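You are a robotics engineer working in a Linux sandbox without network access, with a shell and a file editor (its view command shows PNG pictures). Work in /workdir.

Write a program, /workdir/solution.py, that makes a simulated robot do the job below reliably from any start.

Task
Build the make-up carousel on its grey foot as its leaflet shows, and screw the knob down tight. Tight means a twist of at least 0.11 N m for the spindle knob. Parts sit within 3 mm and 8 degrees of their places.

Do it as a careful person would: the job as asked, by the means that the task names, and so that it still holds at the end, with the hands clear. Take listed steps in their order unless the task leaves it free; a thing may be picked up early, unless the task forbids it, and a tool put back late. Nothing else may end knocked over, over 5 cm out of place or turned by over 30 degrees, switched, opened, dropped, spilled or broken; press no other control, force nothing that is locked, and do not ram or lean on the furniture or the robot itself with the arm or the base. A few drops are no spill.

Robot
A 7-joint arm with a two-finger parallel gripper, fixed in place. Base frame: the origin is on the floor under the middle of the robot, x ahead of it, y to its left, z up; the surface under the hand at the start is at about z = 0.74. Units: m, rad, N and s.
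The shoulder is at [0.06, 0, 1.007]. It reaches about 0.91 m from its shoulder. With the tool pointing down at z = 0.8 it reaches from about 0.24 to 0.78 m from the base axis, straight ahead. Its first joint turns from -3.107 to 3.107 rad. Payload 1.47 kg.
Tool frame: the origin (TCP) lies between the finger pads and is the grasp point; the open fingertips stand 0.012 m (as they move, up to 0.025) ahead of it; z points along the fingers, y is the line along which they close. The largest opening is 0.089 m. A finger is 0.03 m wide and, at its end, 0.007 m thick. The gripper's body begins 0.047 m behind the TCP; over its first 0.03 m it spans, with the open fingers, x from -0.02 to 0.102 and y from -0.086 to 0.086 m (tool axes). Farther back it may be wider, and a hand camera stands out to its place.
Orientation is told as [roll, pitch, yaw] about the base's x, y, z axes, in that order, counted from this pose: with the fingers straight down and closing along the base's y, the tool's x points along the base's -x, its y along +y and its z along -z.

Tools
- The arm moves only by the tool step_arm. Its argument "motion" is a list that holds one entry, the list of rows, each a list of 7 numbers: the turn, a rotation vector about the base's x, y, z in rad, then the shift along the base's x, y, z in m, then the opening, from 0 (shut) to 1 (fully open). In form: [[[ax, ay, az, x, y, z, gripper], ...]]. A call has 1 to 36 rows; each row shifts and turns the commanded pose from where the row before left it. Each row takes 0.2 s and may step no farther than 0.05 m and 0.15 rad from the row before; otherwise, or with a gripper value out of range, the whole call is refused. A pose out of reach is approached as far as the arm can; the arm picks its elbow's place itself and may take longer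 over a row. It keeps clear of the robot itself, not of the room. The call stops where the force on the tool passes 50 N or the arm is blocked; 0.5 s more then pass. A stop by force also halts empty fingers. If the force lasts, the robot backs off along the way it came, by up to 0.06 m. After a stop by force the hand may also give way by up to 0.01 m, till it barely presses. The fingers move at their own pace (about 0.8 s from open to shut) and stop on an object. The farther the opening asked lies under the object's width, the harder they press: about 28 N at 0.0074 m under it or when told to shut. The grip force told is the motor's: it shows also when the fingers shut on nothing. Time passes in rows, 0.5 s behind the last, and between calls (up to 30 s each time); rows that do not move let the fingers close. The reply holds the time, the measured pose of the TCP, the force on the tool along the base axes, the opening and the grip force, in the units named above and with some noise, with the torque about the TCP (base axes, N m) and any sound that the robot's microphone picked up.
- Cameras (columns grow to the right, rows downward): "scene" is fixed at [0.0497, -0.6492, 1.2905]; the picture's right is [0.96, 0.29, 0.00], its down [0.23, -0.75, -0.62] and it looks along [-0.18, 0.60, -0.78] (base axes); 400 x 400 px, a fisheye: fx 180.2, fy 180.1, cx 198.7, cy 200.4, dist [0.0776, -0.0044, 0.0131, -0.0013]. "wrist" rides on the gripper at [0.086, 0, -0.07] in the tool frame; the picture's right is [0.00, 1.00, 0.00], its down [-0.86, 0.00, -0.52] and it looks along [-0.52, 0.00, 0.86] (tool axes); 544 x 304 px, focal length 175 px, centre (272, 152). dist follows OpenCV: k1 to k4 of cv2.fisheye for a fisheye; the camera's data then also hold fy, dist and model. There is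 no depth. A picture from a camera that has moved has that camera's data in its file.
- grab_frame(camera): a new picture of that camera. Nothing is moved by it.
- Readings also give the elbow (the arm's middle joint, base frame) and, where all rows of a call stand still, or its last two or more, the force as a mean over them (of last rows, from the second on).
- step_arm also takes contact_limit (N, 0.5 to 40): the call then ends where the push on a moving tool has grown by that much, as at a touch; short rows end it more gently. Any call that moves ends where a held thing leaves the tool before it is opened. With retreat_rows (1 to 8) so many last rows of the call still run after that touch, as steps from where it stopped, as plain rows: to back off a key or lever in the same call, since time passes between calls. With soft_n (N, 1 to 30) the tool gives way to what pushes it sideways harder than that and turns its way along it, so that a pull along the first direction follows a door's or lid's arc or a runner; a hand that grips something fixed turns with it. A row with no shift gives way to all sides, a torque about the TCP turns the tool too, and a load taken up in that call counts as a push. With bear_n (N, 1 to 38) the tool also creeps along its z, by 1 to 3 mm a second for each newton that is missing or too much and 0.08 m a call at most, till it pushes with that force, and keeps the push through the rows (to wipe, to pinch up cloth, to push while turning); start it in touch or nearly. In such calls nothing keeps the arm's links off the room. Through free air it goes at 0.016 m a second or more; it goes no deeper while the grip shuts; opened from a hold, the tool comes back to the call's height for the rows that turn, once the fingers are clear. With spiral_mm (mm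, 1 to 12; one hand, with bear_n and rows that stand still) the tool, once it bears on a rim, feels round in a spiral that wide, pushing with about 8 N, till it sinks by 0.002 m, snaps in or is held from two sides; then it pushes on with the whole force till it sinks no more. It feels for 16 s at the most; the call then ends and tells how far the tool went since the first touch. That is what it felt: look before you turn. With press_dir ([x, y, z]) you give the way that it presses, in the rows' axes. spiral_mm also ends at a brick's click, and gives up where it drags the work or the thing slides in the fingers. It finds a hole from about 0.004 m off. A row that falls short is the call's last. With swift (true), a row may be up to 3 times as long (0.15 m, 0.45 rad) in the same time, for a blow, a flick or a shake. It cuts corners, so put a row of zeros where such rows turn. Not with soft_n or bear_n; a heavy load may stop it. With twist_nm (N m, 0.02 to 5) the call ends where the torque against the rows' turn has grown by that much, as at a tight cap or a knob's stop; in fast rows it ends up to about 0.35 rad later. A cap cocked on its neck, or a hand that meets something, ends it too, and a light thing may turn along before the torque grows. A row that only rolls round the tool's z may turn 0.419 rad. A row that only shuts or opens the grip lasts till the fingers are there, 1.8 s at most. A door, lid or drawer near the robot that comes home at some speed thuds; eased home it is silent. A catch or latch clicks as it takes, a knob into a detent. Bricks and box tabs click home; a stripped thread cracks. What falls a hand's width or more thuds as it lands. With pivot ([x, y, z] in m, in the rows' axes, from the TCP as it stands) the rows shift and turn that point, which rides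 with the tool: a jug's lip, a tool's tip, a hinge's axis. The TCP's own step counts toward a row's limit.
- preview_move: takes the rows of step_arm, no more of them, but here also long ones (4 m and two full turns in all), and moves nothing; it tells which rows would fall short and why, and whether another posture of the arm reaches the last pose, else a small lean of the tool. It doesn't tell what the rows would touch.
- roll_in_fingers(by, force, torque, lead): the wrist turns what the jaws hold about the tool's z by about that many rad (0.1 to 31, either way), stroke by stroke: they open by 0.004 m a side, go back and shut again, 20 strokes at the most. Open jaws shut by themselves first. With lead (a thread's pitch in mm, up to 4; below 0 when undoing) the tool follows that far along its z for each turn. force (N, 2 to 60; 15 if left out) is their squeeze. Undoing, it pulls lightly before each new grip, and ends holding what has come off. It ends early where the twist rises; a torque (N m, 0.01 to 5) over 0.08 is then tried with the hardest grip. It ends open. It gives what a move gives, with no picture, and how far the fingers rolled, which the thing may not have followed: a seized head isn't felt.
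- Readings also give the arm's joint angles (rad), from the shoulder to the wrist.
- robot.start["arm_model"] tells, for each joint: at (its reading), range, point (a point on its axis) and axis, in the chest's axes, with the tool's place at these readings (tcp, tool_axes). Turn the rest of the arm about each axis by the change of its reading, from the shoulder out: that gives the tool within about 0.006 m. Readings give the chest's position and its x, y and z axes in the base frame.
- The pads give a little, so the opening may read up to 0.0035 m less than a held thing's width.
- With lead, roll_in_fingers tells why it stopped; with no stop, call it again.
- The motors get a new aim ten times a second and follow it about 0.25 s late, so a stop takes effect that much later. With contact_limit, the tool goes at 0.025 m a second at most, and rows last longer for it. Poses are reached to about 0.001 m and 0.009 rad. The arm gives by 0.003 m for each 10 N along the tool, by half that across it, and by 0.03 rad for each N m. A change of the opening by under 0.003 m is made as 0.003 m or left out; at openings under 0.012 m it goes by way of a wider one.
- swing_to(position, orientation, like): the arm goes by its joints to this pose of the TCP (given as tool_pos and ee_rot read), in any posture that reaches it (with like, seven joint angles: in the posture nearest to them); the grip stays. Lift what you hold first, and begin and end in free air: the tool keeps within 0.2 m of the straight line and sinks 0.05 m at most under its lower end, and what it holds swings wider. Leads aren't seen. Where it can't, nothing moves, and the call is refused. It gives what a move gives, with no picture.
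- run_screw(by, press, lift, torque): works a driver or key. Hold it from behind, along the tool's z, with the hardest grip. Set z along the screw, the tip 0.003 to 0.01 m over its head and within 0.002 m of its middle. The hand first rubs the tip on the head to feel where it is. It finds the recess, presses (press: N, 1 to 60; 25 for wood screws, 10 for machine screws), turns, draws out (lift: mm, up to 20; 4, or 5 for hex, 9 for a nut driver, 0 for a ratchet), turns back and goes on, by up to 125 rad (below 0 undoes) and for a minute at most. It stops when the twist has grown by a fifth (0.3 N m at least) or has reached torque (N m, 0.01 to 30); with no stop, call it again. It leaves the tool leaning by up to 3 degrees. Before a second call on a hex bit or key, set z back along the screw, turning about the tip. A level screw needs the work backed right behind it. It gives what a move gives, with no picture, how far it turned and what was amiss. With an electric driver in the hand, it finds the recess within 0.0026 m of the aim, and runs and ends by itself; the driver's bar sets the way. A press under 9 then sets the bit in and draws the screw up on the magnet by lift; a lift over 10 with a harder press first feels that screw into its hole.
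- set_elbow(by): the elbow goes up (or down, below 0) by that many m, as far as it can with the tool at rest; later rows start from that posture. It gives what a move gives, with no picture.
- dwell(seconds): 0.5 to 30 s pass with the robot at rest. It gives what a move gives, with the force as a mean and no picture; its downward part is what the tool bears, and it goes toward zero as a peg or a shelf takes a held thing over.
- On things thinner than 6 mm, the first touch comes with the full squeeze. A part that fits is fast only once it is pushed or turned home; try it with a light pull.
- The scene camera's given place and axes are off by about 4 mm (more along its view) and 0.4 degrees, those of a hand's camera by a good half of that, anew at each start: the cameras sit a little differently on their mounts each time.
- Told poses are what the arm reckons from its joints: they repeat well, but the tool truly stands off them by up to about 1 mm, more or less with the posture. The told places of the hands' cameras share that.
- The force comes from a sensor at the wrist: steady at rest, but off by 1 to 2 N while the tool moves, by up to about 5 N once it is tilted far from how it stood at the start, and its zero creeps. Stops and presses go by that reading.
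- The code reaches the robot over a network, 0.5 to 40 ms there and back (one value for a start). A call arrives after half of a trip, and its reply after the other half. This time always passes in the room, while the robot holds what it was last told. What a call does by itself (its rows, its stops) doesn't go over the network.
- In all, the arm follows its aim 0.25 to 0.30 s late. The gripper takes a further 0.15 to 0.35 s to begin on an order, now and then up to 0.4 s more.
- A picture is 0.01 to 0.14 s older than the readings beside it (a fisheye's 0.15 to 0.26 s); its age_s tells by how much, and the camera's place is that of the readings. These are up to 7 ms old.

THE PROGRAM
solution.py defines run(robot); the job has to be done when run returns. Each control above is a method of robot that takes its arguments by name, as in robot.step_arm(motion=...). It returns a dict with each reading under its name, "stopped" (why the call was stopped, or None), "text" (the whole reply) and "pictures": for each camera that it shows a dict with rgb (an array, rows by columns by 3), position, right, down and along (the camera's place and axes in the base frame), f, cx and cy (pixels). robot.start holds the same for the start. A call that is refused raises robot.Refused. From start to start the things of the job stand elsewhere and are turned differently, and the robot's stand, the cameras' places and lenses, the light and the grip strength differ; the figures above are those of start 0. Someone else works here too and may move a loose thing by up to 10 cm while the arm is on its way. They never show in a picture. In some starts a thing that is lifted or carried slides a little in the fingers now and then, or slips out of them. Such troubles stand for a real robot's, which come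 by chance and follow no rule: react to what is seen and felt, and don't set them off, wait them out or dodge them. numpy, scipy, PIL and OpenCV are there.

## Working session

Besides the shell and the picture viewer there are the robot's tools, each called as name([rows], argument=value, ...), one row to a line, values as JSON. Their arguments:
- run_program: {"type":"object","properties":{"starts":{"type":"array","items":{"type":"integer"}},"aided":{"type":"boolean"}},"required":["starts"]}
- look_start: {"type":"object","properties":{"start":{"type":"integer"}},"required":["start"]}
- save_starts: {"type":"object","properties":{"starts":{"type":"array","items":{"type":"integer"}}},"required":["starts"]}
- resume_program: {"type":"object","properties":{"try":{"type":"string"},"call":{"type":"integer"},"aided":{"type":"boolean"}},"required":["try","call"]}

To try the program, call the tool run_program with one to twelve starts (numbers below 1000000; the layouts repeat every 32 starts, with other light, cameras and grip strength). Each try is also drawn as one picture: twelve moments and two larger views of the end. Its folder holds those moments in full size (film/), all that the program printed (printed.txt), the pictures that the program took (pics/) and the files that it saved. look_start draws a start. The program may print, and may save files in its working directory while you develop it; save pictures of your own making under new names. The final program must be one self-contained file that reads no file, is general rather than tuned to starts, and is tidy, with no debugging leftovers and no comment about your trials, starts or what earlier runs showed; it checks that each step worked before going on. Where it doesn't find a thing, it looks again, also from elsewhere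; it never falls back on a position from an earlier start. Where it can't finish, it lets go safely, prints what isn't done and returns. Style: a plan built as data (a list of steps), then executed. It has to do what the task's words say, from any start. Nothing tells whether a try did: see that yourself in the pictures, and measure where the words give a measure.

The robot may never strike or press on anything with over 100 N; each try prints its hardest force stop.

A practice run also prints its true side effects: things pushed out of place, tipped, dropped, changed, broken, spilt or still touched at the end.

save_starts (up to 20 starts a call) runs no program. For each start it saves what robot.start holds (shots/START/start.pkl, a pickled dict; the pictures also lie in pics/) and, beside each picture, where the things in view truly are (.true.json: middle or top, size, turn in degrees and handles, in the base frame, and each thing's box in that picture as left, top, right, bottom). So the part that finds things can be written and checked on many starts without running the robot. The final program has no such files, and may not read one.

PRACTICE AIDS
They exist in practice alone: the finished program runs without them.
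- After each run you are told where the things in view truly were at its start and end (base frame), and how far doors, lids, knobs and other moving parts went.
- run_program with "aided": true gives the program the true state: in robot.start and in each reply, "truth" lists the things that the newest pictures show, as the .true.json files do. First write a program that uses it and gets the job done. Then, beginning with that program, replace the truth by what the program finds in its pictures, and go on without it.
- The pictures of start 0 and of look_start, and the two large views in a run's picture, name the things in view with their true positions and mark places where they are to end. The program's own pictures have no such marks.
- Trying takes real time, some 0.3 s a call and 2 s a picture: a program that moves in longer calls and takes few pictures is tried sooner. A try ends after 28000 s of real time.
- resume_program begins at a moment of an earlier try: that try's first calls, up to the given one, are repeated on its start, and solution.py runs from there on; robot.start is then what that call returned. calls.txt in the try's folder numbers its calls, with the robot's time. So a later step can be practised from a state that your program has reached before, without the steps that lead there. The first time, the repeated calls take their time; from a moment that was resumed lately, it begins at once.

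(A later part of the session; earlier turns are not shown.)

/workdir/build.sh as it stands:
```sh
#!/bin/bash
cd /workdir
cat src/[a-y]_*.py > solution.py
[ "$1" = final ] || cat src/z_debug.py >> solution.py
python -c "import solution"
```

```bash
cd /workdir && cat src/e_scene.py src/f_grasp.py
```

```text
# ---------------------------------------------------------------- finding things on the table

RACK_FLOOR, RACK_TOP = 5.0, 16.0


class Grid:
    """Square cells over a piece of the table."""

    def __init__(self, middle, half, cell):
        self.cell, self.count = cell, 2 * int(half / cell) + 1
        self.corner = np.array(middle[:2], float) - cell * (self.count // 2)
        self.places = self.corner + cell * np.stack(np.meshgrid(*[np.arange(self.count)] * 2), -1)

    def cells(self, points):
        column, row = np.moveaxis(np.clip(np.round((points[..., :2] - self.corner) / self.cell).astype(int), 0, self.count - 1), -1, 0)
        return row, column

    def distances(self, point):
        return np.linalg.norm(self.places - point[:2], axis=-1)

    def lay(self, view, image, height):
        """The image as it lies on the level plane that high over the table."""
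        plane = np.c_[[self.cell, 0, 0], [0, self.cell, 0], np.r_[self.corner, TABLE + height] - view.pose.p]
        local = view.pose.R.T @ plane
        lens = np.array([[view.focal, 0, view.centre[0]], [0, view.focal, view.centre[1]], [0, 0, 1]])
        laid = cv2.warpPerspective(image.astype(np.float32), lens @ local, (self.count,) * 2, flags=cv2.INTER_LINEAR | cv2.WARP_INVERSE_MAP)
        steps = np.arange(self.count)
        return laid * (local[2, 0] * steps + local[2, 1] * steps[:, None] + local[2, 2] > 1)

    def agreed(self, views, material, height):
        """How much the views agree that the material is at that height; near and steep views count most."""
        total = weight = 0.0
        for view in views:
            drop = max(view.pose.p[2] - TABLE - height, 1.0)
            share = self.lay(view, view.clear, height) * drop / np.hypot(self.distances(view.pose.p), drop) ** 3 * 400 ** 2
            total, weight = total + share * self.lay(view, view.colours[material], height), weight + share
        return (total / (weight + 0.15)).astype(np.float32)

    def mean_over(self, values, region):
        """The mean of values over a region about each cell; the region is a test of x and y."""
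        x, y = np.meshgrid(*[self.cell * np.arange(-int(110 / self.cell), int(110 / self.cell) + 1)] * 2)
        kernel = region(x, y).astype(np.float32)
        rim = min(np.flatnonzero(kernel.any(0) | kernel.any(1))[0], len(kernel) - 1 - np.flatnonzero(kernel.any(0) | kernel.any(1))[-1])
        kernel = kernel[rim:len(kernel) - rim, rim:len(kernel) - rim]
        return cv2.filter2D(values, -1, kernel / kernel.sum())


def band(inner, outer, sector=None):
    def region(x, y):
        inside = (np.hypot(x, y) >= inner) & (np.hypot(x, y) <= outer)
        return inside if sector is None else inside & (np.abs(wrap(np.arctan2(y, x) - sector * np.pi / 4)) < 0.5)
    return region


def strip(yaw, x0, x1, y0, y1):
    def region(x, y):
        along, across = x * np.cos(yaw) + y * np.sin(yaw), y * np.cos(yaw) - x * np.sin(yaw)
        return (along >= x0) & (along <= x1) & (across >= y0) & (across <= y1)
    return region


# For each round part: its material, the height of its face, the ring that shows the material and the ring that does not.
FACES = {
    FOOT: ("grey", 12, (0, 64), (76, 88)), DISH: ("green", 12, (0, 80), (92, 102)), DECK: ("green", 10, (0, 66), (76, 84)),
    CUP: ("pink", 45, (0, 18), (25, 32)), COLUMN: ("white", 86, (7, 18), (24, 31)), COLLAR: ("black", 10, (6, 13), (18, 25)),
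    KNOB: ("brass", 25, (0, 12), (20, 27)), BALL: ("steel", 8, (0, 5.5), (11, 17))}


def likeness(grid, views, shape):
    """For each cell, how much the views look as if the shape stood there, and with which yaw."""
    wood = grid.agreed(views, "wood", 0)
    if shape is DIVIDER:
        white, rack = grid.agreed(views, "white", 65), grid.agreed(views, "brown", RACK_TOP)
        yaws = np.arange(32) * np.pi / 16
        scores = [grid.mean_over(white, strip(yaw, -34, 8, -2.5, 2.5))
                  - np.maximum(grid.mean_over(white, strip(yaw, -34, 8, 8, 16)), grid.mean_over(white, strip(yaw, -34, 8, -16, -8)))
                  - 0.3 * grid.mean_over(white, strip(yaw, -54, -40, -3, 3)) for yaw in yaws]
        scores = [score * step(grid.mean_over(rack, strip(yaw, -40, 40, -18, 18)), 0.0, 0.25) for score, yaw in zip(scores, yaws)]
        return np.max(scores, 0), yaws[np.argmax(scores, 0)]
    material, height, inner, outer = FACES[shape]
    face = grid.agreed(views, material, height)
    round_it = np.sort([grid.mean_over(face, band(*outer, sector)) for sector in range(8)], 0)
    score = grid.mean_over(face, band(*inner)) - (round_it[-2:] if shape is BALL else round_it[-5:]).mean(0)
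    on_table = step(grid.mean_over(wood, band(shape.radius + 6, shape.radius + 36)), 0.1, 0.35)
    return score * on_table, np.zeros(score.shape)


def disc(radius):
    return cv2.getStructuringElement(cv2.MORPH_ELLIPSE, (2 * radius + 1,) * 2)


def table_top(grid, views):
    """The cells of the table: the rectangle about the largest stretch of wood."""
    patches, count = ndimage.label(ndimage.binary_opening(grid.agreed(views, "wood", 0) > 0.5, np.ones((3, 3))))
    table = np.zeros(patches.shape, np.uint8)
    if count:
        largest = patches == 1 + np.bincount(patches.ravel())[1:].argmax()
        outline = cv2.boxPoints(cv2.minAreaRect(np.argwhere(largest)[:, ::-1].astype(np.float32)))
        cv2.fillConvexPoly(table, np.round(outline).astype(np.int32), 1)
    return table


def obstacle_heights(grid, views):
    """For each cell, the lowest height at which the views see past it, to the table or to a low wooden block."""
    heights = np.full((grid.count,) * 2, 300.0, np.float32)
    for level in (280, 250, 220, 200, 180, 160, 140, 120, 100, 85, 70, 55, 45, 35, 25, RACK_TOP):
        past = [(np.maximum(view.colours["wood"], view.colours["brown"]) > 0.5) * view.clear for view in views]
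        heights[sum(grid.lay(view, image, level) for view, image in zip(views, past)) > 1.5] = level
    heights[(grid.agreed(views, "wood", 0) > 0.5) & (grid.agreed(views, "brown", RACK_TOP) < 0.3)] = 0
    return heights


# ---------------------------------------------------------------- choosing poses for the hand

class Grip(NamedTuple):
    width: float  # of what lies between the pads
    play: float  # how much wider the jaws stand on the way in
    squeeze: float  # how much narrower they are told to shut
    level: float  # the height of the gripped spot on the part
    depth: float  # how far the fingertips reach below that spot
    rim: float = 0.0  # the radius of the wall, for parts that are taken by their wall


GRIPS = {
    BALL: Grip(16, 14, 9, 8, 6), DISH: Grip(3, 15, 3, 16, 9, 83.5), COLUMN: Grip(39, 18, 9, 73, 15),
    DIVIDER: Grip(4, 14, 4, 48, 12), DECK: Grip(3, 14, 3, 12, 5, 68.2), COLLAR: Grip(28, 16, 9, 6, 4.2),
    KNOB: Grip(29.6, 16, 9, 18, 8), CUP: Grip(38.4, 16, 5.5, 37, 9)}
HEADINGS = np.arange(24) * np.pi / 12
PITCHES = np.radians([0, -12, 12, -24, 24, -36, 36, -46, 46, -56])
MARGINS, CRAMPED = (2, 4, 8, 12, 18), (np.inf, 8.0, 3.0, 1.0, 0.3, 0.0)
CARRY_HEIGHT = 175.0


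def grasps(thing, pitch):
    """The tool poses that take the thing with the fingers swung by pitch."""
    grip, sine = GRIPS[thing.shape], abs(np.sin(pitch))
    inset = min(15.0, grip.depth / max(2 * sine, 1e-6))
    pad = [np.sign(pitch) * (15 - inset), 0, fingertip(grip.width) - (grip.depth - inset * sine) / np.cos(pitch)]
    for heading in thing.pose.yaw + (HEADINGS[::12] if thing.shape is DIVIDER else HEADINGS):
        R = hand_axes(heading, pitch)
        for side in (-1, 1) if grip.rim else (0,):
            yield Pose(thing.pose(grip.level * UP) + side * grip.rim * R[:, 1] - R @ pad, R)


@lru_cache
def hand_points(*openings):
    blocks = {block for opening in openings for block in hand_blocks(opening)}
    return np.vstack([block_points(block, 5.0 if block[1][4] > -150 else 10.0) for block in blocks])


def forearm_points(pose):
    wrist = wrist_place(pose)
    along = unit(SHOULDER - wrist)
    across = unit(np.cross(along, UP))
    distance, angle = [values.reshape(-1, 1) for values in np.meshgrid(np.arange(-50, 250, 10.0), np.linspace(-1.5, 1.5, 17))]
    return wrist + distance * along + 62 * (np.sin(angle) * across - np.cos(angle) * UP)


class Room:
    """How high all that stands on the table is, as it is and widened by each of the margins."""

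    def __init__(self, grid, ground, things):
        self.grid, heights = grid, ground.copy()
        for thing in things:
            points = thing.pose(thing.shape.cloud)
            np.maximum.at(heights, grid.cells(points), points[:, 2] + 1 - TABLE)
        self.widened = [cv2.dilate(heights, disc(round(margin / grid.cell))) for margin in MARGINS]

    def gap(self, points):
        """By how many of the margins the points stay clear."""
        cells, above = self.grid.cells(points), points[:, 2] - TABLE
        return sum(bool((heights[cells] < above).all()) for heights in self.widened)

    def cost(self, pose, hand, top):
        """How awkward it is for the hand to come straight down to the pose from the height top."""
        spare, angle = min(spare_reach(pose), spare_reach(pose.at_height(top))), abs(twist(pose) - np.pi)
        if spare < 0 or angle > 2.95:
            return np.inf
        cramped = CRAMPED[self.gap(np.vstack([pose(hand), forearm_points(pose)]))]
        return cramped + 0.15 * angle + 3 * max(0.0, angle - 2.6) + 0.1 * max(0.0, 15 - spare)
```

```bash
cd /workdir && cat src/g_build.py
```

```text
# ---------------------------------------------------------------- the builder

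KIT = {DISH: 1, DECK: 1, CUP: 4, COLUMN: 1, DIVIDER: 4, COLLAR: 1, KNOB: 1, BALL: 6}
LIKELY = {FOOT: 0.6, DISH: 0.62, DECK: 0.35, CUP: 0.45, COLUMN: 0.42, DIVIDER: 0.3, COLLAR: 0.3, KNOB: 0.3, BALL: 0.2}
SURVEY_HEIGHT, SURVEY_LEAN = 1070.0, 0.4
THREAD_PITCH = 1.25


def same_shape_turns(shape):
    return HEADINGS[::24 // shape.order] if shape.order else HEADINGS


class Builder:
    def __init__(self, robot):
        self.robot, self.arm = robot, Arm(robot)
        self.camera = Camera(self.picture())
        self.carousel = None  # the pose of the foot; once the column is on, it turns with the column
        self.built = [Thing(FOOT, Pose())]  # in the carousel's axes
        self.loose = []
        self.held = None  # in the tool's axes
        self.mistakes = []
        self.grid = self.ground = self.table = None
        self.surveys = 0

    # -------- looking

    def picture(self):
        return self.robot.grab_frame(camera="wrist")

    def look(self):
        return View(self.picture(), self.camera)

    def placed(self):
        return [thing.carried_by(self.carousel) for thing in self.built]

    def standing_things(self):
        return self.loose + self.placed()

    def in_hand(self):
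        return [self.held.carried_by(self.arm.pose)] if self.held else []

    def neighbours(self, thing):
        """What may hide edges of a thing or show beside them."""
        return [other for other in self.standing_things() if other is not thing and apart(other.pose.p, thing.pose.p) < 130]

    def overview(self, radius, side):
        arm = self.arm
        if arm.aim.p[2] < SURVEY_HEIGHT - 20:
            arm.follow(line(arm.aim, arm.aim.at_height(SURVEY_HEIGHT)))
        arm.swing(polar(radius, side, SURVEY_HEIGHT, hand_axes(side + np.pi, -SURVEY_LEAN)))
        arm.rest()
        picture = self.picture()
        self.camera.learn_wood(picture["pictures"]["wrist"]["rgb"])
        return picture

    def find_foot(self, step):
        """Looks about for the foot, then surveys the table and learns how the camera sits."""
        first, pictures, grid = azimuth(self.arm.pose.p), [], Grid(SHOULDER, 900, 4.0)
        for side in first + np.radians([0, 30, 60, -30, -60, 90, 120, -90]):
            pictures.append(self.overview(330 + 60 * self.surveys, np.clip(side, -2.6, 2.6)))
            score, _ = likeness(grid, [View(picture, self.camera) for picture in pictures], FOOT)
            if score.max() > LIKELY[FOOT]:
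                break
        else:
            self.surveys += 1
            raise Trouble("the foot is not to be seen")
        self.carousel = standing(grid.places[np.unravel_index(score.argmax(), score.shape)])
        views = self.survey()
        fit(views, [], reaches=(7, 6, 5, 4, 3, 2, 1.5), camera_slack=(3, 3, 3, 1e-6, 1e-6, 1e-6))
        for angle in (np.pi, np.pi / 3, 5 * np.pi / 3):
            self.travel(Pose(self.carousel.p + 190 * UP, hand_axes(azimuth(self.carousel.p) + angle)))
            views.append(self.look())
        self.carousel = search(views[-3:], self.placed(), 10, np.arange(12)[:, None] * np.pi / 36 * UP) @ self.carousel
        large = [[Thing(thing.shape, self.fitted(thing, views[:-3], 6)[0])] for thing in self.loose if thing.shape in (DISH, DECK)]
        (move, *_), support = fit(views, [self.placed()] + large, (3, 3, 0.5, 1e-5, 1e-5, 0.05), reaches=(3, 3, 2.5, 2.5, *REACHES[2:]),
                                  camera_slack=(2.5, 2.5, 2.5, 0.005, 0.005, 0.005))
        self.carousel = move @ self.carousel
        self.note("carousel", self.carousel, support[0])
        if support[0] < 0.25:
            raise Trouble("the foot does not show clearly")

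    def survey(self):
        """Looks over the table, each time from other places, for the loose parts and for what is in the way."""
        self.arm.jaws = FULL_OPENING
        middle, wider = azimuth(self.carousel.p) + np.radians((0, 11, -11)[self.surveys % 3]), 1 + 0.15 * min(self.surveys, 2)
        self.surveys += 1
        places = [(330, side) for side in (50, 20, -10, -40, -70)] + [(580, side) for side in (-60, -42, -24, -6, 12, 30)]
        pictures = [self.overview(radius, middle + wider * np.radians(side)) for radius, side in places]
        views = [View(picture, self.camera) for picture in pictures]
        coarse, self.grid = Grid(self.carousel.p, 720, 4.0), Grid(self.carousel.p, 720, 2.0)
        cells = coarse.cells(self.grid.places)
        self.table = table_top(coarse, views)[cells]
        heights = obstacle_heights(coarse, views)[cells] * cv2.erode(self.table, disc(4))
        self.loose = []
        self.find_parts(views, self.table * (cv2.erode(heights, disc(6)) < 200))
        for thing in self.standing_things():
            spread = self.grid.distances(thing.pose.p) < thing.shape.radius + 10
            heights[spread] = np.minimum(heights[spread], RACK_TOP if thing.shape is DIVIDER else 0)
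        self.ground = cv2.morphologyEx(cv2.morphologyEx(heights, cv2.MORPH_CLOSE, disc(4)), cv2.MORPH_OPEN, disc(2))
        return views

    def find_parts(self, views, allowed):
        grid = Grid(self.carousel.p, 720, 2.5)
        allowed = allowed[self.grid.cells(grid.places)] * (grid.distances(SHOULDER) < 930)
        for shape, count in KIT.items():
            missing = count - sum(thing.shape is shape for thing in self.built)
            if missing:
                score, yaws = likeness(grid, views, shape)
                for _ in range(missing):
                    pose = self.best_place(grid, score * allowed, yaws, shape)
                    if pose is None:
                        break
                    self.loose.append(Thing(shape, pose))
                    if shape is not BALL:
                        self.loose[-1].pose = self.fitted(self.loose[-1], sorted(views, key=lambda view: apart(view.pose.p, pose.p))[:4], 9)[0]

    def best_place(self, grid, score, yaws, shape, but=None):
        """The likeliest pose for the shape that no other thing takes up, or None."""
        score = score.copy()
        for thing in self.standing_things() + [thing for thing in self.mistakes if thing.shape is shape]:
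            if thing is not but:
                sizes = [14 if kind is DIVIDER else kind.radius - 2 for kind in (shape, thing.shape)]
                score[grid.distances(thing.pose.p) < sum(sizes)] = 0
        best = np.unravel_index(score.argmax(), score.shape)
        if score[best] > LIKELY[shape]:
            return standing(grid.places[best], yaws[best], TABLE + (RACK_FLOOR if shape is DIVIDER else 0))

    def fitted(self, thing, views, span):
        """The thing's pose by its edges, and the share of them that the views confirm."""
        others = self.neighbours(thing)
        yaws = {DIVIDER: (0, -0.1, 0.1, np.pi, np.pi - 0.1, np.pi + 0.1), DECK: np.arange(15) * np.pi / 30, COLUMN: np.arange(15) * np.pi / 30}
        thing = thing.carried_by(search(views, [thing], span, [yaw * UP for yaw in (yaws.get(thing.shape, (0,)) if span > 5 else (0,))], others))
        (move,), (support,) = fit(views, [[thing]], others=others, reaches=REACHES[2:])
        return move @ thing.pose, support

    def sight(self, thing, views, span):
        """Finds a loose thing anew within span of where it was; tells how far it has moved."""
        grid = Grid(thing.pose.p, span + thing.shape.radius + 40, 1.0 if thing.shape is BALL else 2.0)
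        score, yaws = likeness(grid, views, thing.shape)
        distances = grid.distances(thing.pose.p)
        pose = self.best_place(grid, score * (distances < span) * (1 + 0.5 * (distances < 12)), yaws, thing.shape, thing)
        if pose is None:
            self.loose.remove(thing)
            raise Trouble(f"the {thing.shape.name} is not where it was")
        before = thing.pose
        if thing.shape is BALL:
            thing.pose = pose
        else:
            moved = apart(pose.p, before.p) > 12
            thing.pose = pose if moved else before
            thing.pose, support = self.fitted(thing, views, 12 if moved else 4)
            self.note("sight", thing, support)
        return apart(thing.pose.p, before.p)

    def measure_carousel(self, views):
        """Brings the carousel's pose up to date, also where it has been moved or turned."""
        turns = [yaw * UP for yaw in (0, -0.06, 0.06, -0.12, 0.12)]
        self.carousel = search(views, self.placed(), 3, turns, self.in_hand()) @ self.carousel
        (move,), (support,) = fit(views, [self.placed()], (2, 2, 1e-3, 1e-5, 1e-5, 0.05), self.in_hand(), REACHES[2:])
        self.carousel = move @ self.carousel
        self.note("carousel", self.carousel, support)

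    def note(self, *what):
        pass

    # -------- moving

    def room(self, but=None, more=()):
        return Room(self.grid, self.ground, [thing for thing in self.standing_things() if thing is not but] + list(more))

    def carried_points(self):
        hand = hand_points(self.arm.jaws)
        return np.vstack([hand, self.held.pose(self.held.shape.cloud[::3])]) if self.held else hand

    def travel(self, goal):
        """Up, over and down to the goal, on the lowest way that is clear."""
        room, points, start = self.room(), self.carried_points(), self.arm.aim
        for height in TABLE + CARRY_HEIGHT + np.array([0, 40, 90, 140]):
            up, over = [pose.raised(max(0.0, height - pose(points)[:, 2].min())) for pose in (start, goal)]
            for pull in (None, 0, 100):
                corners = [up, over]
                if pull is not None:
                    radius = max(260.0, min(apart(pose.p, SHOULDER) for pose in corners) - pull)
                    corners[1:1] = [polar(radius, azimuth(pose.p), pose.p[2], pose.R) for pose in corners]
                way = arc(up, corners[1], self.arm.twist)
                for here, there in zip(corners[1:], corners[2:]):
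                    way += arc(here, there, twist(here))
                if all(spare_reach(pose) > -6 and room.gap(pose.raised(-12)(points)) >= 3 for pose in way[1:-1]):
                    self.arm.go_straight(up)
                    self.arm.straighten()
                    self.arm.go(way)
                    self.arm.straighten()
                    return self.arm.go_straight(goal)
        raise Trouble("there is no clear way")

    # -------- taking a part

    def seat_cost(self, room, held, seats):
        """The cheapest of the seats (poses of the part) for this hold, and its cost."""
        grip = GRIPS[held.shape]
        hand, back = hand_points(grip.width, grip.width + 8), held.pose.inverse()
        costs = [room.cost(seat @ back, hand, TABLE + CARRY_HEIGHT + (seat @ back).p[2] - seat.p[2]) for seat in seats]
        return min(zip(costs, range(len(seats))))

    def best_grasp(self, things, seats=None, pitches=PITCHES, more=()):
        """The cheapest (cost, thing, tool pose) that takes one of the things and, with seats, also puts it there."""
        best, whole_room = (np.inf, None, None), self.room()
        for thing in things:
            grip, room = GRIPS[thing.shape], self.room(thing, more)
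            hand = hand_points(grip.width, grip.width + grip.play)
            for pitch in pitches:
                tilted, known = 4 * abs(pitch) + 0.5 * (pitch != 0), {}
                if tilted >= best[0]:
                    break
                options = [(tilted + room.cost(tool, hand, tool.p[2] + CARRY_HEIGHT), tool) for tool in grasps(thing, pitch)]
                for cost, tool in sorted(options, key=lambda option: option[0]):
                    if cost >= best[0]:
                        break
                    if seats:
                        held = Thing(thing.shape, tool.inverse() @ thing.pose)
                        key = tuple(np.round(np.r_[held.pose.p, held.pose.R[0] * thing.shape.order], 1))
                        if key not in known:
                            known[key] = self.seat_cost(whole_room, held, seats)[0]
                        cost += known[key]
                    if cost < best[0]:
                        best = (cost, thing, tool)
        return best

    def take(self, thing, choose):
        """Looks at the thing from high and from low, then grips and lifts it; choose gives the tool pose for that."""
        arm, grip = self.arm, GRIPS[thing.shape]
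        arm.jaws = grip.width + grip.play
        for _ in range(4):
            tool = choose()
            if tool is None:
                raise Trouble(f"the hand cannot get at the {thing.shape.name}")
            hold = thing.pose.inverse() @ tool
            aside = 60 * tool.R[:, 1] * np.sign(tool.R[:, 1] @ (self.carousel.p - tool.p)) if thing.shape is DIVIDER else np.zeros(3)
            self.travel(tool.raised(130).shifted(aside))
            views, yaw = [self.look()], thing.pose.yaw
            if self.sight(thing, views, 130) > 8:
                continue
            if thing.shape is not DIVIDER:
                hold = Pose(R=spin(yaw - thing.pose.yaw)) @ hold
            above = (thing.pose @ hold).raised(thing.shape.height - grip.level + grip.depth + 14)
            arm.go(line(arm.aim, above.at_height(arm.aim.p[2])) + line(above.at_height(arm.aim.p[2]), above))
            views.append(self.look())
            if self.sight(thing, views[-1:] if thing.shape is not DIVIDER else views, 130) < 6:
                break
        else:
            raise Trouble(f"the {thing.shape.name} does not stay put")
        tool = thing.pose @ hold
        arm.go_straight(tool.at_height(arm.aim.p[2]))
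        if not arm.feel(tool, 5.0, 3.0) and arm.pose.p[2] > tool.p[2] + 2.5:
            raise Trouble(f"something is in the way of the fingers at the {thing.shape.name}")
        arm.set_jaws(grip.width - grip.squeeze)
        self.loose.remove(thing)
        self.held = Thing(thing.shape, arm.pose.inverse() @ thing.pose)
        self.held.pose.p[1] *= bool(grip.rim)
        self.check_opening()
        view = self.look()
        if thing.shape is not BALL:
            slack = (0.3, 0.5, 1e-3, 1e-5, 1e-5, 0.01) if thing.shape is DIVIDER else (2, 2, 1e-3, 1e-5, 1e-5, 0.05)
            frame = Pose(thing.pose.p, spin(heading_and_lean(tool.R)[0]))
            (gripped,), others = self.in_hand(), self.neighbours(thing)
            if thing.shape is not DIVIDER:
                gripped = gripped.carried_by(search([view], [gripped], 3, others=others))
            (move,), (support,) = fit([view], [[gripped]], slack, others, REACHES[2:], frame)
            self.held.pose = view.tool.inverse() @ move @ gripped.pose
            self.note("gripped", self.held, support)
        arm.go_straight(arm.aim.raised(20), 7.0)
        self.check_opening()

    def check_opening(self):
        shape = self.held.shape
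        if not -3.0 < self.arm.opening - GRIPS[shape].width < 3.5 or self.arm.opening < 1.2:
            raise Trouble(f"the {shape.name} is not in the fingers")

    def check_hold(self, view):
        self.check_opening()
        if self.held.shape is not BALL:
            held = self.held.carried_by(view.tool)
            (move,), (support,) = fit([view], [[held]], (2, 0.5, 2, 0.02, 0.05, 0.02), self.placed(), frame=view.tool)
            self.note("hold", held.carried_by(view.tool.inverse() @ move), support)

    def let_go(self):
        self.arm.set_jaws(GRIPS[self.held.shape].width + 9)
        self.held = None
        self.arm.go_straight(self.arm.aim.raised(30), 10.0)

    # -------- making room

    def free_seats(self, shape):
        """Poses on the open table, well within reach and away from the carousel, the roomiest first."""
        room, grid = self.room(), self.grid
        space = cv2.distanceTransform(np.uint8((room.widened[0] < 5) * self.table), cv2.DIST_L2, 3) * grid.cell - shape.radius
        radius = grid.distances(SHOULDER)
        merit = (np.minimum(space, 70) - 0.03 * grid.distances(self.arm.pose.p) - 0.5 * np.maximum(0, np.abs(radius - 470) - 150)
                 - np.maximum(0, 190 + shape.radius - grid.distances(self.carousel.p)) - 1e3 * (space < 10))
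        for _ in range(8):
            place = grid.places[np.unravel_index(merit.argmax(), merit.shape)]
            merit[grid.distances(place) < 40] = -np.inf
            yield [standing(place, yaw) for yaw in HEADINGS]

    def set_down(self):
        """Stands the held part on a free spot of the table."""
        room, shape = self.room(), self.held.shape
        options = [(self.seat_cost(room, self.held, seats), rank, seats) for rank, seats in enumerate(self.free_seats(shape))]
        (cost, index), _, seats = min(options, key=lambda option: option[0][0] + 0.2 * option[1])
        if cost == np.inf:
            raise Trouble(f"there is no room to set the {shape.name} down")
        tool = seats[index] @ self.held.pose.inverse()
        self.travel(tool.raised(25))
        self.check_opening()
        self.arm.feel(tool.raised(-3), 4.0)
        self.let_go()
        self.loose.append(Thing(shape, seats[index]))

    def set_aside(self, thing):
        self.take(thing, lambda: self.best_grasp([thing])[2])
        self.set_down()

    def make_room(self, step):
        """Moves the parts away that the finished carousel would hem in."""
        finished = [Thing(later.shape, self.carousel @ later.seat) for later in PLAN if later.shape in (DISH, DECK)]
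        for thing in list(self.loose):
            if thing.shape in (COLUMN, COLLAR, KNOB, CUP) and apart(thing.pose.p, self.carousel.p) < 190:
                if self.best_grasp([thing], more=finished)[0] > 3.4:
                    self.set_aside(thing)

    # -------- putting a part in

    def seats(self, step):
        return [self.carousel @ step.seat @ Pose(R=spin(yaw)) for yaw in same_shape_turns(step.shape)]

    def fetch(self, step):
        things = [thing for thing in self.loose if thing.shape is step.shape]
        if not things:
            raise Trouble(f"no {step.shape.name} is to be seen")
        pitches = PITCHES[:1] if step.shape is KNOB else PITCHES
        cost, thing, _ = self.best_grasp(things, self.seats(step), pitches)
        if cost == np.inf:
            self.set_aside(self.best_grasp(things)[1] or things[0])
            thing = self.loose[-1]
        self.take(thing, lambda: self.best_grasp([thing], self.seats(step), pitches)[2])

    def insert(self, step):
        """Carries the held part over its seat and lowers it in; gives the seat in the carousel's axes."""
        arm, shape = self.arm, step.shape
        cost, index = self.seat_cost(self.room(), self.held, self.seats(step))
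        seat = step.seat @ Pose(R=spin(same_shape_turns(shape)[index]))

        def tool(height, out=0.0, across=0.0, yaw=0.0):
            return self.carousel @ seat @ Pose([out, across, height], spin(yaw)) @ self.held.pose.inverse()

        high = tool(CARRY_HEIGHT + 15 - seat.p[2])
        self.travel(high.shifted(high.R[:, 1] * np.sign(self.held.pose.p[1]) * 1.3 * GRIPS[shape].rim))
        view = self.look()
        self.check_hold(view)
        self.measure_carousel([view])
        arm.go_straight(tool(CARRY_HEIGHT + 15 - seat.p[2]))
        for out, across, yaw in step.tries:
            hover = tool(step.entry + 6, out + step.out, across, yaw)
            arm.go_straight(hover, 30.0)
            arm.go_straight(hover)
            self.check_hold(self.look())
            left = self.lower(lambda height: tool(height, out + step.out * (height > 25), across, yaw), step)
            self.note("lowered", left)
            if left < step.drop + 2.0:
                return seat
            arm.follow(line(arm.aim, arm.aim.at_height(hover.p[2]), 8.0))
            self.check_opening()
        raise Trouble(f"the {shape.name} does not go in")

    def lower(self, tool, step):
        """Lowers the part, giving way sideways where it rubs; tells how far it then is above its seat."""
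        arm, rested, given = self.arm, self.arm.force, np.zeros(3)
        levels = [level for level in (step.entry - 7, step.entry - 22, 26, 24) if step.drop + 10 < level < step.entry]
        for level in sorted(levels, reverse=True) + [step.drop - 1.0 * (step.drop == 0)]:
            for catch in range(5):
                reached = arm.feel(tool(level).shifted(given), step.push * (1 + 0.3 * catch), 2.0 if level < 12 or level > step.entry - 23 else 4.0)
                arm.rest()
                left, push = arm.pose.p[2] - tool(0).p[2], arm.force - rested
                self.note("  level", level, reached, left, push)
                if np.hypot(*push[:2]) > 1.0:
                    given += np.clip(0.18 * push, -1, 1) * [1, 1, 0]
                if reached or left < step.drop + 0.8:
                    break
                if left > step.entry - 2.5 or catch == 4:
                    return left
        return left

    def put_in(self, step):
        if not self.held:
            self.fetch(step)
        seat = self.insert(step)
        if step.shape is KNOB:
            self.start_thread()
        self.let_go()
        self.built.append(Thing(step.shape, seat))
        self.inspect(step)

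    def inspect(self, step):
        part = self.built[-1]
        if step.shape is BALL:
            self.note("seated", self.look())
            return
        self.arm.jaws = 70.0
        heading = heading_and_lean(self.arm.aim.R)[0]
        self.travel(Pose(self.carousel.p + 200 * UP, hand_axes(heading)))
        view = self.look()
        self.measure_carousel([view])
        *rest, part = self.placed()
        (move,), (support,) = fit([view], [[part]], (2, 2, 3, 0.05, 0.05, 0.1), rest)
        self.note("seated", part.carried_by(part.pose.inverse() @ move), support)

    # -------- the knob

    def turned_about_spindle(self, angle):
        axis = Pose(self.carousel.p)
        return (axis @ Pose(R=spin(-angle)) @ axis.inverse() @ self.arm.aim).raised(-angle * THREAD_PITCH / (2 * np.pi))

    def start_thread(self):
        self.arm.follow([self.turned_about_spindle(0.1 * k) for k in range(1, 9)], twist_nm=0.08)

    def screw_down(self, step):
        """Runs the knob down its thread, then tightens it while bearing on it, so that the foot does not turn along."""
        arm, knob, grip = self.arm, self.built[-1], GRIPS[KNOB]
        arm.jaws = grip.width + 12
        hold = next(grasps(Thing(KNOB, self.carousel @ knob.pose), 0.0)).p
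        tool = Pose(hold, hand_axes(azimuth(hold) + np.pi))
        self.travel(tool.raised(25))
        arm.go_straight(tool.raised(25))
        if not arm.feel(tool, 5.0):
            raise Trouble("something is in the way of the fingers at the knob")
        for _ in range(6):
            arm.note(self.robot.roll_in_fingers(by=12.0, force=15.0, torque=0.06, lead=THREAD_PITCH))
            arm.aim, arm.jaws = arm.pose, arm.opening
            self.note("rolled", arm.reply["stopped"], arm.reply["fingers rolled"], arm.pose.p, arm.twist)
            knob.pose = knob.pose.at_height(max(step.seat.p[2], knob.pose.p[2] - arm.reply["fingers rolled"] * THREAD_PITCH / (2 * np.pi)))
            if arm.reply["stopped"]:
                break
        arm.go_straight(Pose(arm.aim.p, tool.R))
        slack = arm.reply["torque"][2]
        arm.set_jaws(grip.width - grip.squeeze)
        self.note("gripped knob", arm.opening, arm.force, arm.reply["torque"])
        for _ in range(10):
            arm.follow([self.turned_about_spindle(0.012 * k) for k in range(1, 16)], bear_n=14.0, twist_nm=0.2)
            arm.aim = arm.pose
            self.note("turned", arm.reply["stopped"], arm.twist, arm.force, arm.reply["torque"], arm.pose.p)
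            self.note("foot", self.look())
            if arm.reply["torque"][2] - slack > 0.15:
                break
        else:
            raise Trouble("the knob does not get tight")
        arm.set_jaws(grip.width + 12)
        arm.go_straight(arm.aim.raised(30), 10.0)
        knob.pose = step.seat
        self.inspect(step)

    # -------- when a step fails

    def recover(self):
        arm = self.arm
        arm.aim = arm.pose
        if self.held:
            try:
                self.check_opening()
                return
            except Trouble:
                self.note("LOST", self.held, self.look())
                self.held = None
                raise SystemExit
        arm.follow(line(arm.aim, arm.aim.raised(40), 8.0))
        self.survey()

    def carry_out(self, step):
        for _ in range(3):
            try:
                step.action(self, step)
                return True
            except (Trouble, self.robot.Refused) as trouble:
                self.note("TROUBLE", trouble)
                self.recover()
        return False


class Step(NamedTuple):
    title: str
    action: Callable
    shape: Shape = None
    seat: Pose = None  # the part's place in the carousel's axes
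    entry: float = 0.0  # how far above its seat the part first meets something
    push: float = 6.0  # the force at which lowering stops, N
    drop: float = 0.0  # how far above its seat it is let go
    out: float = 0.0  # how far outward it is held while it enters
    tries: tuple = ((0, 0, 0), (0, 0, 0), (1.6, 0, 0), (-1.6, 0, 0), (0, 1.6, 0), (0, -1.6, 0))  # shifts and turns to try, in this order


def round_the_axis(count, radius, z, first=0.0):
    return [Pose(R=spin(first + k * 2 * np.pi / count)) @ Pose([radius, 0, z]) for k in range(count)]


SIDEWAYS = tuple((0, across, 0) for across in (0, 0.8, -0.8, 0, 1.6, -1.6, 2.4, -2.4))
PLAN = [
    Step("find the foot and the parts", Builder.find_foot),
    Step("make room round the foot", Builder.make_room),
    *[Step(f"ball {k + 1} into its seat", Builder.put_in, BALL, seat.raised(11.5), 0, 4) for k, seat in enumerate(round_the_axis(6, SEAT_CIRCLE, PLATE))],
    Step("dish over the spindle", Builder.put_in, DISH, Pose(28 * UP), 116, 8),
    Step("column over the spindle", Builder.put_in, COLUMN, Pose(32 * UP), 112, 7),
    *[Step(f"divider {k + 1} into its groove", Builder.put_in, DIVIDER, seat, 85.4, 5, out=1.3, tries=SIDEWAYS) for k, seat in enumerate(round_the_axis(4, 45.7, 32))],
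    Step("deck onto the column", Builder.put_in, DECK, Pose(117 * UP), 27, 5),
    Step("collar over the spindle", Builder.put_in, COLLAR, Pose(123 * UP), 21, 6),
    Step("knob onto the spindle", Builder.put_in, KNOB, Pose(141.3 * UP), 3, 5),
    Step("screw the knob down tight", Builder.screw_down, KNOB, Pose(134 * UP)),
    *[Step(f"cup {k + 1} into its hole", Builder.put_in, CUP, seat, 20, 5) for k, seat in enumerate(round_the_axis(4, HOLE_CIRCLE, 101.5, np.pi / 4))],
]


def run(robot):
    builder = Builder(robot)
    for step in PLAN:
        builder.note("STEP", step.title)
        if not builder.carry_out(step):
            print("not done:", step.title)
            break
    builder.overview(330, azimuth(builder.carousel.p))
```

```bash
cd /workdir && cat src/z_debug.py dev.py summ.py
```

```text
# ---- development only
import pickle, time, traceback, sys
np.set_printoptions(suppress=True, precision=2, linewidth=200)
SHOTS = []
RESCUE = True
NAMES = {shape.name: shape for shape in KIT}
def _fmt(x):
    if isinstance(x, Thing): return f"{x.shape.name} {_fmt(x.pose)}"
    if isinstance(x, Pose): return f"{x.p.round(2)} r{turn_vector(x.R).round(3).tolist()}"
    if isinstance(x, View): return "view"
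    if isinstance(x, (float, np.floating)): return f"{x:.2f}"
    return str(x)
def _truth(b, shape, near):
    T = [t for t in (getattr(b, 'truth', None) or []) if t['name'].split()[-1] == shape.name]
    if not T: return ""
    c = near(shape.height / 2 * UP)
    t = min(T, key=lambda t: np.linalg.norm(1000 * np.array(t['centre']) - c))
    return f" | err {(c - 1000 * np.array(t['centre'])).round(1)} yaw {np.degrees(wrap(near.yaw - np.radians(t['yaw']), 2 * np.pi / shape.order)) if shape.order else 0:.0f} tilt {t['tilt']}"
def _note(b, *what):
    extra = ""
    if what[0] == "sight": extra = _truth(b, what[1].shape, what[1].pose)
    if what[0] in ("gripped", "hold"): extra = _truth(b, what[1].shape, b.arm.pose @ what[1].pose)
    if what[0] == "foot": extra = _truth(b, FOOT, b.carousel) + _truth(b, KNOB, b.carousel @ b.built[-1].pose)
    if what[0] == "carousel": extra = _truth(b, FOOT, what[1])
    if what[0] == "seated": extra = _truth(b, b.built[-1].shape, b.carousel @ b.built[-1].pose)
    if what[0] == "TROUBLE": extra = " || " + b.arm.reply["text"][:0] + str([l for l in b.arm.reply["text"].splitlines() if "reach" in l or "stop" in l])[:200]
    LOG.write(f"[{b.arm.reply['clock']:.0f} #{len(SHOTS) - 1} c{CALLS[0]}] " + " ".join(map(_fmt, what)) + extra + "\n"); LOG.flush()
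Builder.note = _note
def _true_loose(b, truth):
    out = []
    for t in truth or []:
        shape, c = NAMES.get(t['name'].split()[-1]), 1000 * np.array(t['centre'])
        if shape and c[2] - shape.height / 2 < TABLE + 10 and (t['tilt'] < 5 or shape is BALL) and apart(c, b.carousel.p) > 70:
            out.append(Thing(shape, standing(c, np.radians(t['yaw']) * (shape.order > 0), TABLE if c[2] - shape.height / 2 < TABLE + 2 else c[2] - shape.height / 2)))
    return out
def _picture(b):
    r = b.robot.grab_frame(camera="wrist"); b.truth = r.get("truth")
    f = sys._getframe(1); tag = []
    while f and f.f_code.co_name != "carry_out": tag.append(f.f_code.co_name); f = f.f_back
    SHOTS.append(dict(pic=r["pictures"]["wrist"], truth=b.truth, tag=tag[:4], reply={k: v for k, v in {**b.arm.reply, **r}.items() if k not in ("truth", "pictures", "text")}, state=_state(b)))
    if RESCUE and b.truth and getattr(b, "loose", None) and "survey" not in tag:
        T = _true_loose(b, b.truth)
        for t in T:
            same = [l for l in b.loose if l.shape is t.shape]
            if b.held and b.held.shape is t.shape and apart(t.pose.p, (b.arm.pose @ b.held.pose).p) < 20: continue
            if same and min(apart(l.pose.p, t.pose.p) for l in same) > 12:
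                free = [l for l in same if min(apart(l.pose.p, u.pose.p) for u in T if u.shape is t.shape) > 12 and apart(l.pose.p, t.pose.p) < 115]
                if free:
                    l = min(free, key=lambda l: apart(l.pose.p, t.pose.p)); b.note("MOVED", l, "->", t); l.pose = t.pose
    return r
def _state(b):
    P = lambda p: (p.p.copy(), p.R.copy())
    if not hasattr(b, "surveys"): return None
    return dict(carousel=b.carousel and P(b.carousel), built=[(t.shape.name, P(t.pose)) for t in b.built], loose=[(t.shape.name, P(t.pose)) for t in b.loose],
                held=b.held and (b.held.shape.name, P(b.held.pose)), seat=P(b.camera.seat), wood=b.camera.wood)
Builder.picture = _picture
_find_parts, _sight = Builder.find_parts, Builder.sight
def _find(b, views, allowed):
    if not (RESCUE and b.truth): return _find_parts(b, views, allowed)
    for shot in SHOTS[::-1][:len(views)]:
        for t in _true_loose(b, shot['truth']):
            if sum(l.shape is t.shape for l in b.loose + b.built) < KIT[t.shape] and not any(l.shape is t.shape and apart(l.pose.p, t.pose.p) < 10 for l in b.loose): b.loose.append(t)
def _sight2(b, thing, views, span):
    if not (RESCUE and b.truth): return _sight(b, thing, views, span)
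    before = thing.pose
    t = min([t for t in _true_loose(b, b.truth) if t.shape is thing.shape] or [Thing(thing.shape, before)], key=lambda t: apart(t.pose.p, before.p))
    try: _sight(b, thing, views, span)
    except Trouble: b.loose.append(thing); thing.pose = Pose()
    if apart(thing.pose.p, t.pose.p) > 3.5 or (thing.shape.order and abs(wrap(thing.pose.yaw - t.pose.yaw, 2 * np.pi / thing.shape.order)) > 0.06):
        b.note("RESCUE", thing, "->", t); thing.pose = t.pose
    thing.pose = thing.pose.at_height(t.pose.p[2])
    return apart(thing.pose.p, before.p)
Builder.find_parts, Builder.sight = _find, _sight2
_init = Builder.__init__
def _new(b, robot):
    global B
    B = b; _init(b, robot)
Builder.__init__ = _new
CALLS = [0]
class _Counting:
    def __init__(self, robot): self.robot = robot
    def __getattr__(self, name):
        value = getattr(self.robot, name)
        if name in ("start", "Refused"): return value
        def call(**kw):
            CALLS[0] += 1
            try: r = value(**kw)
            except self.robot.Refused as e: LOG.write(f"   REFUSED {name} {kw if name != 'step_arm' else ''} {str(e)[:200]}\n"); raise
            if name == "swing_to": LOG.write(f"   elbow {np.array(B.arm.reply['joint angles'])} -> {np.array(r['joint angles'])} {1000 * (np.array(r['tool_pos']) - B.arm.reply['tool_pos'])} {r['clock'] - B.arm.reply['clock']:.1f}s\n")
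            if r.get("sound") or "sound" in r.get("text", ""): LOG.write(f"   SOUND c{CALLS[0]} {[l for l in r['text'].splitlines() if 'sound' in l]}\n")
            return r
        return call
_run = run
def run(robot):
    global LOG
    LOG = open("log.txt", "w"); t0 = time.process_time()
    try: _run(_Counting(robot))
    except BaseException: print(traceback.format_exc()[-100:]); LOG.write(traceback.format_exc())
    pickle.dump(dict(shots=SHOTS, ground=B.ground, table=B.table, corner=B.grid and B.grid.corner), open("shots.pkl", "wb"))
import pickle, glob, json, numpy as np, cv2
def surveys():
    out={}
    for f in sorted(glob.glob('runs/007_start[237]/survey.pkl')+glob.glob('runs/008_*/survey.pkl')):
        out[int(f.split('start')[1].split('/')[0])]=pickle.load(open(f,'rb'))
    return out
def truth(s,S):
    T={}
    L=[t for x in S for t in x['truth']]
    for c in ['wrist','scene']: L+=json.load(open(f'shots/{s}/pics/000_{c}.true.json'))['things']
    for t in L: T[(t['name'].split()[-1],tuple(t['centre']))]=t
    by={}
    for (n,c),t in T.items(): by.setdefault(n,[]).append(np.r_[np.array(c)*1000,np.radians(t['yaw'])])
    return by
def sheet(ims,cols,name,scale=1):
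    ims=list(ims)
    while len(ims)%cols: ims.append(ims[0]*0)
    im=np.vstack([np.hstack(ims[i:i+cols]) for i in range(0,len(ims),cols)])
    if scale!=1: im=cv2.resize(im,None,fx=scale,fy=scale,interpolation=cv2.INTER_AREA if scale<1 else cv2.INTER_CUBIC)
    cv2.imwrite(name,im)
def load(files='a_base c_shapes d_vision', subs=()):
    src=''.join(open(f'src/{f}.py').read() for f in files.split())
    for a,b in subs:
        assert a in src, a
        src=src.replace(a,b)
    ns={}; exec(compile(src,'sol','exec'),ns); return ns
def as_reply(x): return dict(x['reply'],pictures=dict(wrist=x['pic']))
def views_of(ns,S):
    cam=ns['Camera'](as_reply(S[0]))
    for x in S[:8]: cam.learn_wood(x['pic']['rgb'])
    return cam,[ns['View'](as_reply(x),cam) for x in S]
def overlay(ns,view,bodies,size=440,label='',others=(),pad=14):
    T=ns['traces']([view],[ns['Thing'](s,p) for s,p in bodies],others); U=[view.project(t.points)[0] for t in T]
    col=np.concatenate([t.sides.sum(0) for t in T]) if T else [0,0]
    u=np.vstack(U) if U else np.array([[200,100.],[340,240]])
    lo=u.min(0);hi=u.max(0);c=(lo+hi)/2;k=(size-20)/((hi-lo).max()+pad)
    M=np.array([[k,0,size/2-k*c[0]],[0,k,size/2-k*c[1]]]); im=cv2.warpAffine(view.rgb[...,::-1],M,(size,size),flags=cv2.INTER_CUBIC)
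    for x,q in zip((u-c)*k+size/2,col): cv2.circle(im,tuple(np.round(x*8).astype(int)),9,[(0,0,0),(0,0,255),(255,0,0)][q],-1,cv2.LINE_AA,3)
    cv2.putText(im,label,(5,15),0,.5,(0,0,255)); return im

def shots(run):
    return pickle.load(open(glob.glob(f'runs/{run}/shots.pkl')[0],'rb'))
def restore(ns,shot,first):
    """camera and view for a saved shot"""
    cam=ns['Camera'](as_reply(first))
    st=shot['state']
    if st: cam.seat=ns['Pose'](*st['seat']); cam.wood=st['wood']
    return cam
def view_at(ns,S,k,cam=None):
    return ns['View'](as_reply(S[k]),cam or restore(ns,S[k],S[0]))
def true_things(shot,name=None):
    return [(t['name'].split()[-1],1000*np.array(t['centre']),t) for t in shot['truth'] or [] if name is None or t['name'].split()[-1]==name]
def true_bodies(ns,shot):
    """upright true things as (shape,pose)"""
    out=[]; SH={ns[n].name:ns[n] for n in 'FOOT BALL DISH COLUMN DIVIDER DECK COLLAR KNOB CUP'.split()}
    for n,c,t in true_things(shot):
        if n in SH and (t['tilt']<3 or n=='ball'):
            s=SH[n]; z=c[2]-s.height/2
            if abs(z-740)<1.2: z=740
            out.append((s,ns['standing'](c,np.radians(t['yaw'])*(s.order>0),z)))
    return out
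def splat(ns,v,bodies):
    depth=np.full(v.rgb.shape[:2],1e4,np.float32); lab=np.full(depth.shape,-1)
    for i,(s,p) in enumerate(bodies):
        u,d=v.project(p(s.cloud)); u=np.round(u).astype(int); ok=(u[:,0]>=0)&(u[:,0]<544)&(u[:,1]>=0)&(u[:,1]<304)&(d>20)
        if not ok.any(): continue
        D=np.full(depth.shape,1e4,np.float32); np.minimum.at(D,(u[ok,1],u[ok,0]),d[ok])
        k=int(2*175/np.median(d[ok])*1.3)+2; D=cv2.morphologyEx(D,cv2.MORPH_OPEN,np.ones((k|1,k|1),np.uint8))
        lab[D<depth]=i; depth=np.minimum(depth,D)
    return lab
import sys,glob,re
for f in sorted(glob.glob(f'runs/{sys.argv[1]}*/log.txt'),key=lambda f:int(f.split('start')[1].split('/')[0])):
    L=open(f).read().splitlines(); print('==',f); step=''
    for l in L:
        if ' STEP ' in l: step=l.split('STEP')[1]
        if "REFUSED" in l or "MOVED" in l or "RESCUE" in l or "SOUND" in l or 'TROUBLE' in l or 'LOST' in l or l.startswith(('<run','Type','Value','Index','Attr','Key','Name')): print('  ',step,'|',l[:170])
    print('   last:',step)
```

```bash
cd /workdir && python3 - <<'E'
import re
s=open('src/g_build.py').read()
s=s.replace('''        return self.robot.grab_frame(camera="wrist")
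''','''        return {**self.arm.reply, "pictures": self.robot.grab_frame(camera="wrist")["pictures"]}
''')
open('src/g_build.py','w').write(s)
s=open('src/z_debug.py').read()
s=s.replace('''    return r
def _state(b):''','''    return {**b.arm.reply, "pictures": r["pictures"]}
def _state(b):''')
open('src/z_debug.py','w').write(s)
E
./build.sh; ls runs | tail -5; cat runs/023*1/log.txt | tail -8
```

```text
021_start2
021_start3
021_start4
023_start1
023_start3
                  ~~~~~~^^^^^^^^^^^^^^^^
  File "solution.py", line 431, in __init__
    self.mount = tool_pose(reply).inverse() @ camera_pose(reply["pictures"]["wrist"])
                 ~~~~~~~~~^^^^^^^
  File "solution.py", line 119, in tool_pose
    return Pose(1000 * np.array(reply["tool_pos"]), Rotation.from_euler("xyz", reply["ee_rot"]).as_matrix() @ FINGERS_DOWN)
                                ~~~~~^^^^^^^^^^^^
KeyError: 'tool_pos'
```

run_program(starts=[1], aided=true)

```text
start 1: the program ran to its end; ended at 1082 s after 657 calls; force stops 0; side effects: cs cup1 on the floor; picture: runs/024_start1/film.png
truly, at the start (base frame, m): carousel foot middle [0.476, -0.125, 0.812], turned 177.0 degrees; turntable dish middle [0.329, 0.084, 0.752], turned -96.0 degrees; grooved column middle [0.332, -0.39, 0.785], turned 163.0 degrees; dish divider middle [0.515, -0.285, 0.775], turned -180.0 degrees; dish divider middle [0.515, -0.325, 0.775], turned -180.0 degrees; dish divider middle [0.515, -0.365, 0.775], turned -180.0 degrees; dish divider middle [0.515, -0.405, 0.775], turned -180.0 degrees; cup deck middle [0.538, 0.072, 0.748], turned -89.0 degrees; brush cup middle [0.325, -0.071, 0.762], turned 3.0 degrees; brush cup middle [0.342, -0.301, 0.762], turned -125.0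 degrees; brush cup middle [0.42, -0.324, 0.762], turned 84.0 degrees; brush cup middle [0.285, -0.575, 0.762], turned 122.0 degrees; bearing ball middle [0.212, -0.342, 0.748], turned -31.0 degrees; bearing ball middle [0.313, -0.117, 0.748], turned 133.0 degrees; bearing ball middle [0.362, -0.134, 0.748], turned -63.0 degrees; bearing ball middle [0.423, -0.227, 0.748], turned -90.0 degrees
truly, at the end (base frame, m): carousel foot middle [0.459, -0.081, 0.812], turned -180.0 degrees; turntable dish middle [0.459, -0.082, 0.78], turned -130.0 degrees; grooved column middle [0.459, -0.082, 0.817], turned -118.0 degrees; dish divider middle [0.48, -0.041, 0.802], turned 64.0 degrees; dish divider middle [0.419, -0.06, 0.802], turned 150.0 degrees; dish divider middle [0.439, -0.123, 0.802], turned -115.0 degrees; dish divider middle [0.5, -0.102, 0.802], turned -26.0 degrees; cup deck middle [0.459, -0.082, 0.865], turned -118.0 degrees; brush cup middle [0.325, -0.071, 0.762], turned 3.0 degrees; brush cup middle [0.438, 0.044, 0.775], turned -150.0 degrees; brush cup middle [0.42, -0.324, 0.762], turned 84.0 degrees; brush cup middle [0.285, -0.575, 0.762], turned 122.0 degrees; spindle collar middle [0.459, -0.082, 0.868], turned -170.0 degrees; spindle knob middle [0.459, -0.081, 0.888], turned -19.0 degrees; carousel leaflet middle [0.744, -0.122, 0.873], turned -96.0 degrees; divider block middle [0.515, -0.345, 0.748], turned -90.0 degrees
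er()
    ~~~~~~~~~~~~^^
  File "solution.py", line 1306, in recover
    raise SystemExit
SystemExit
```

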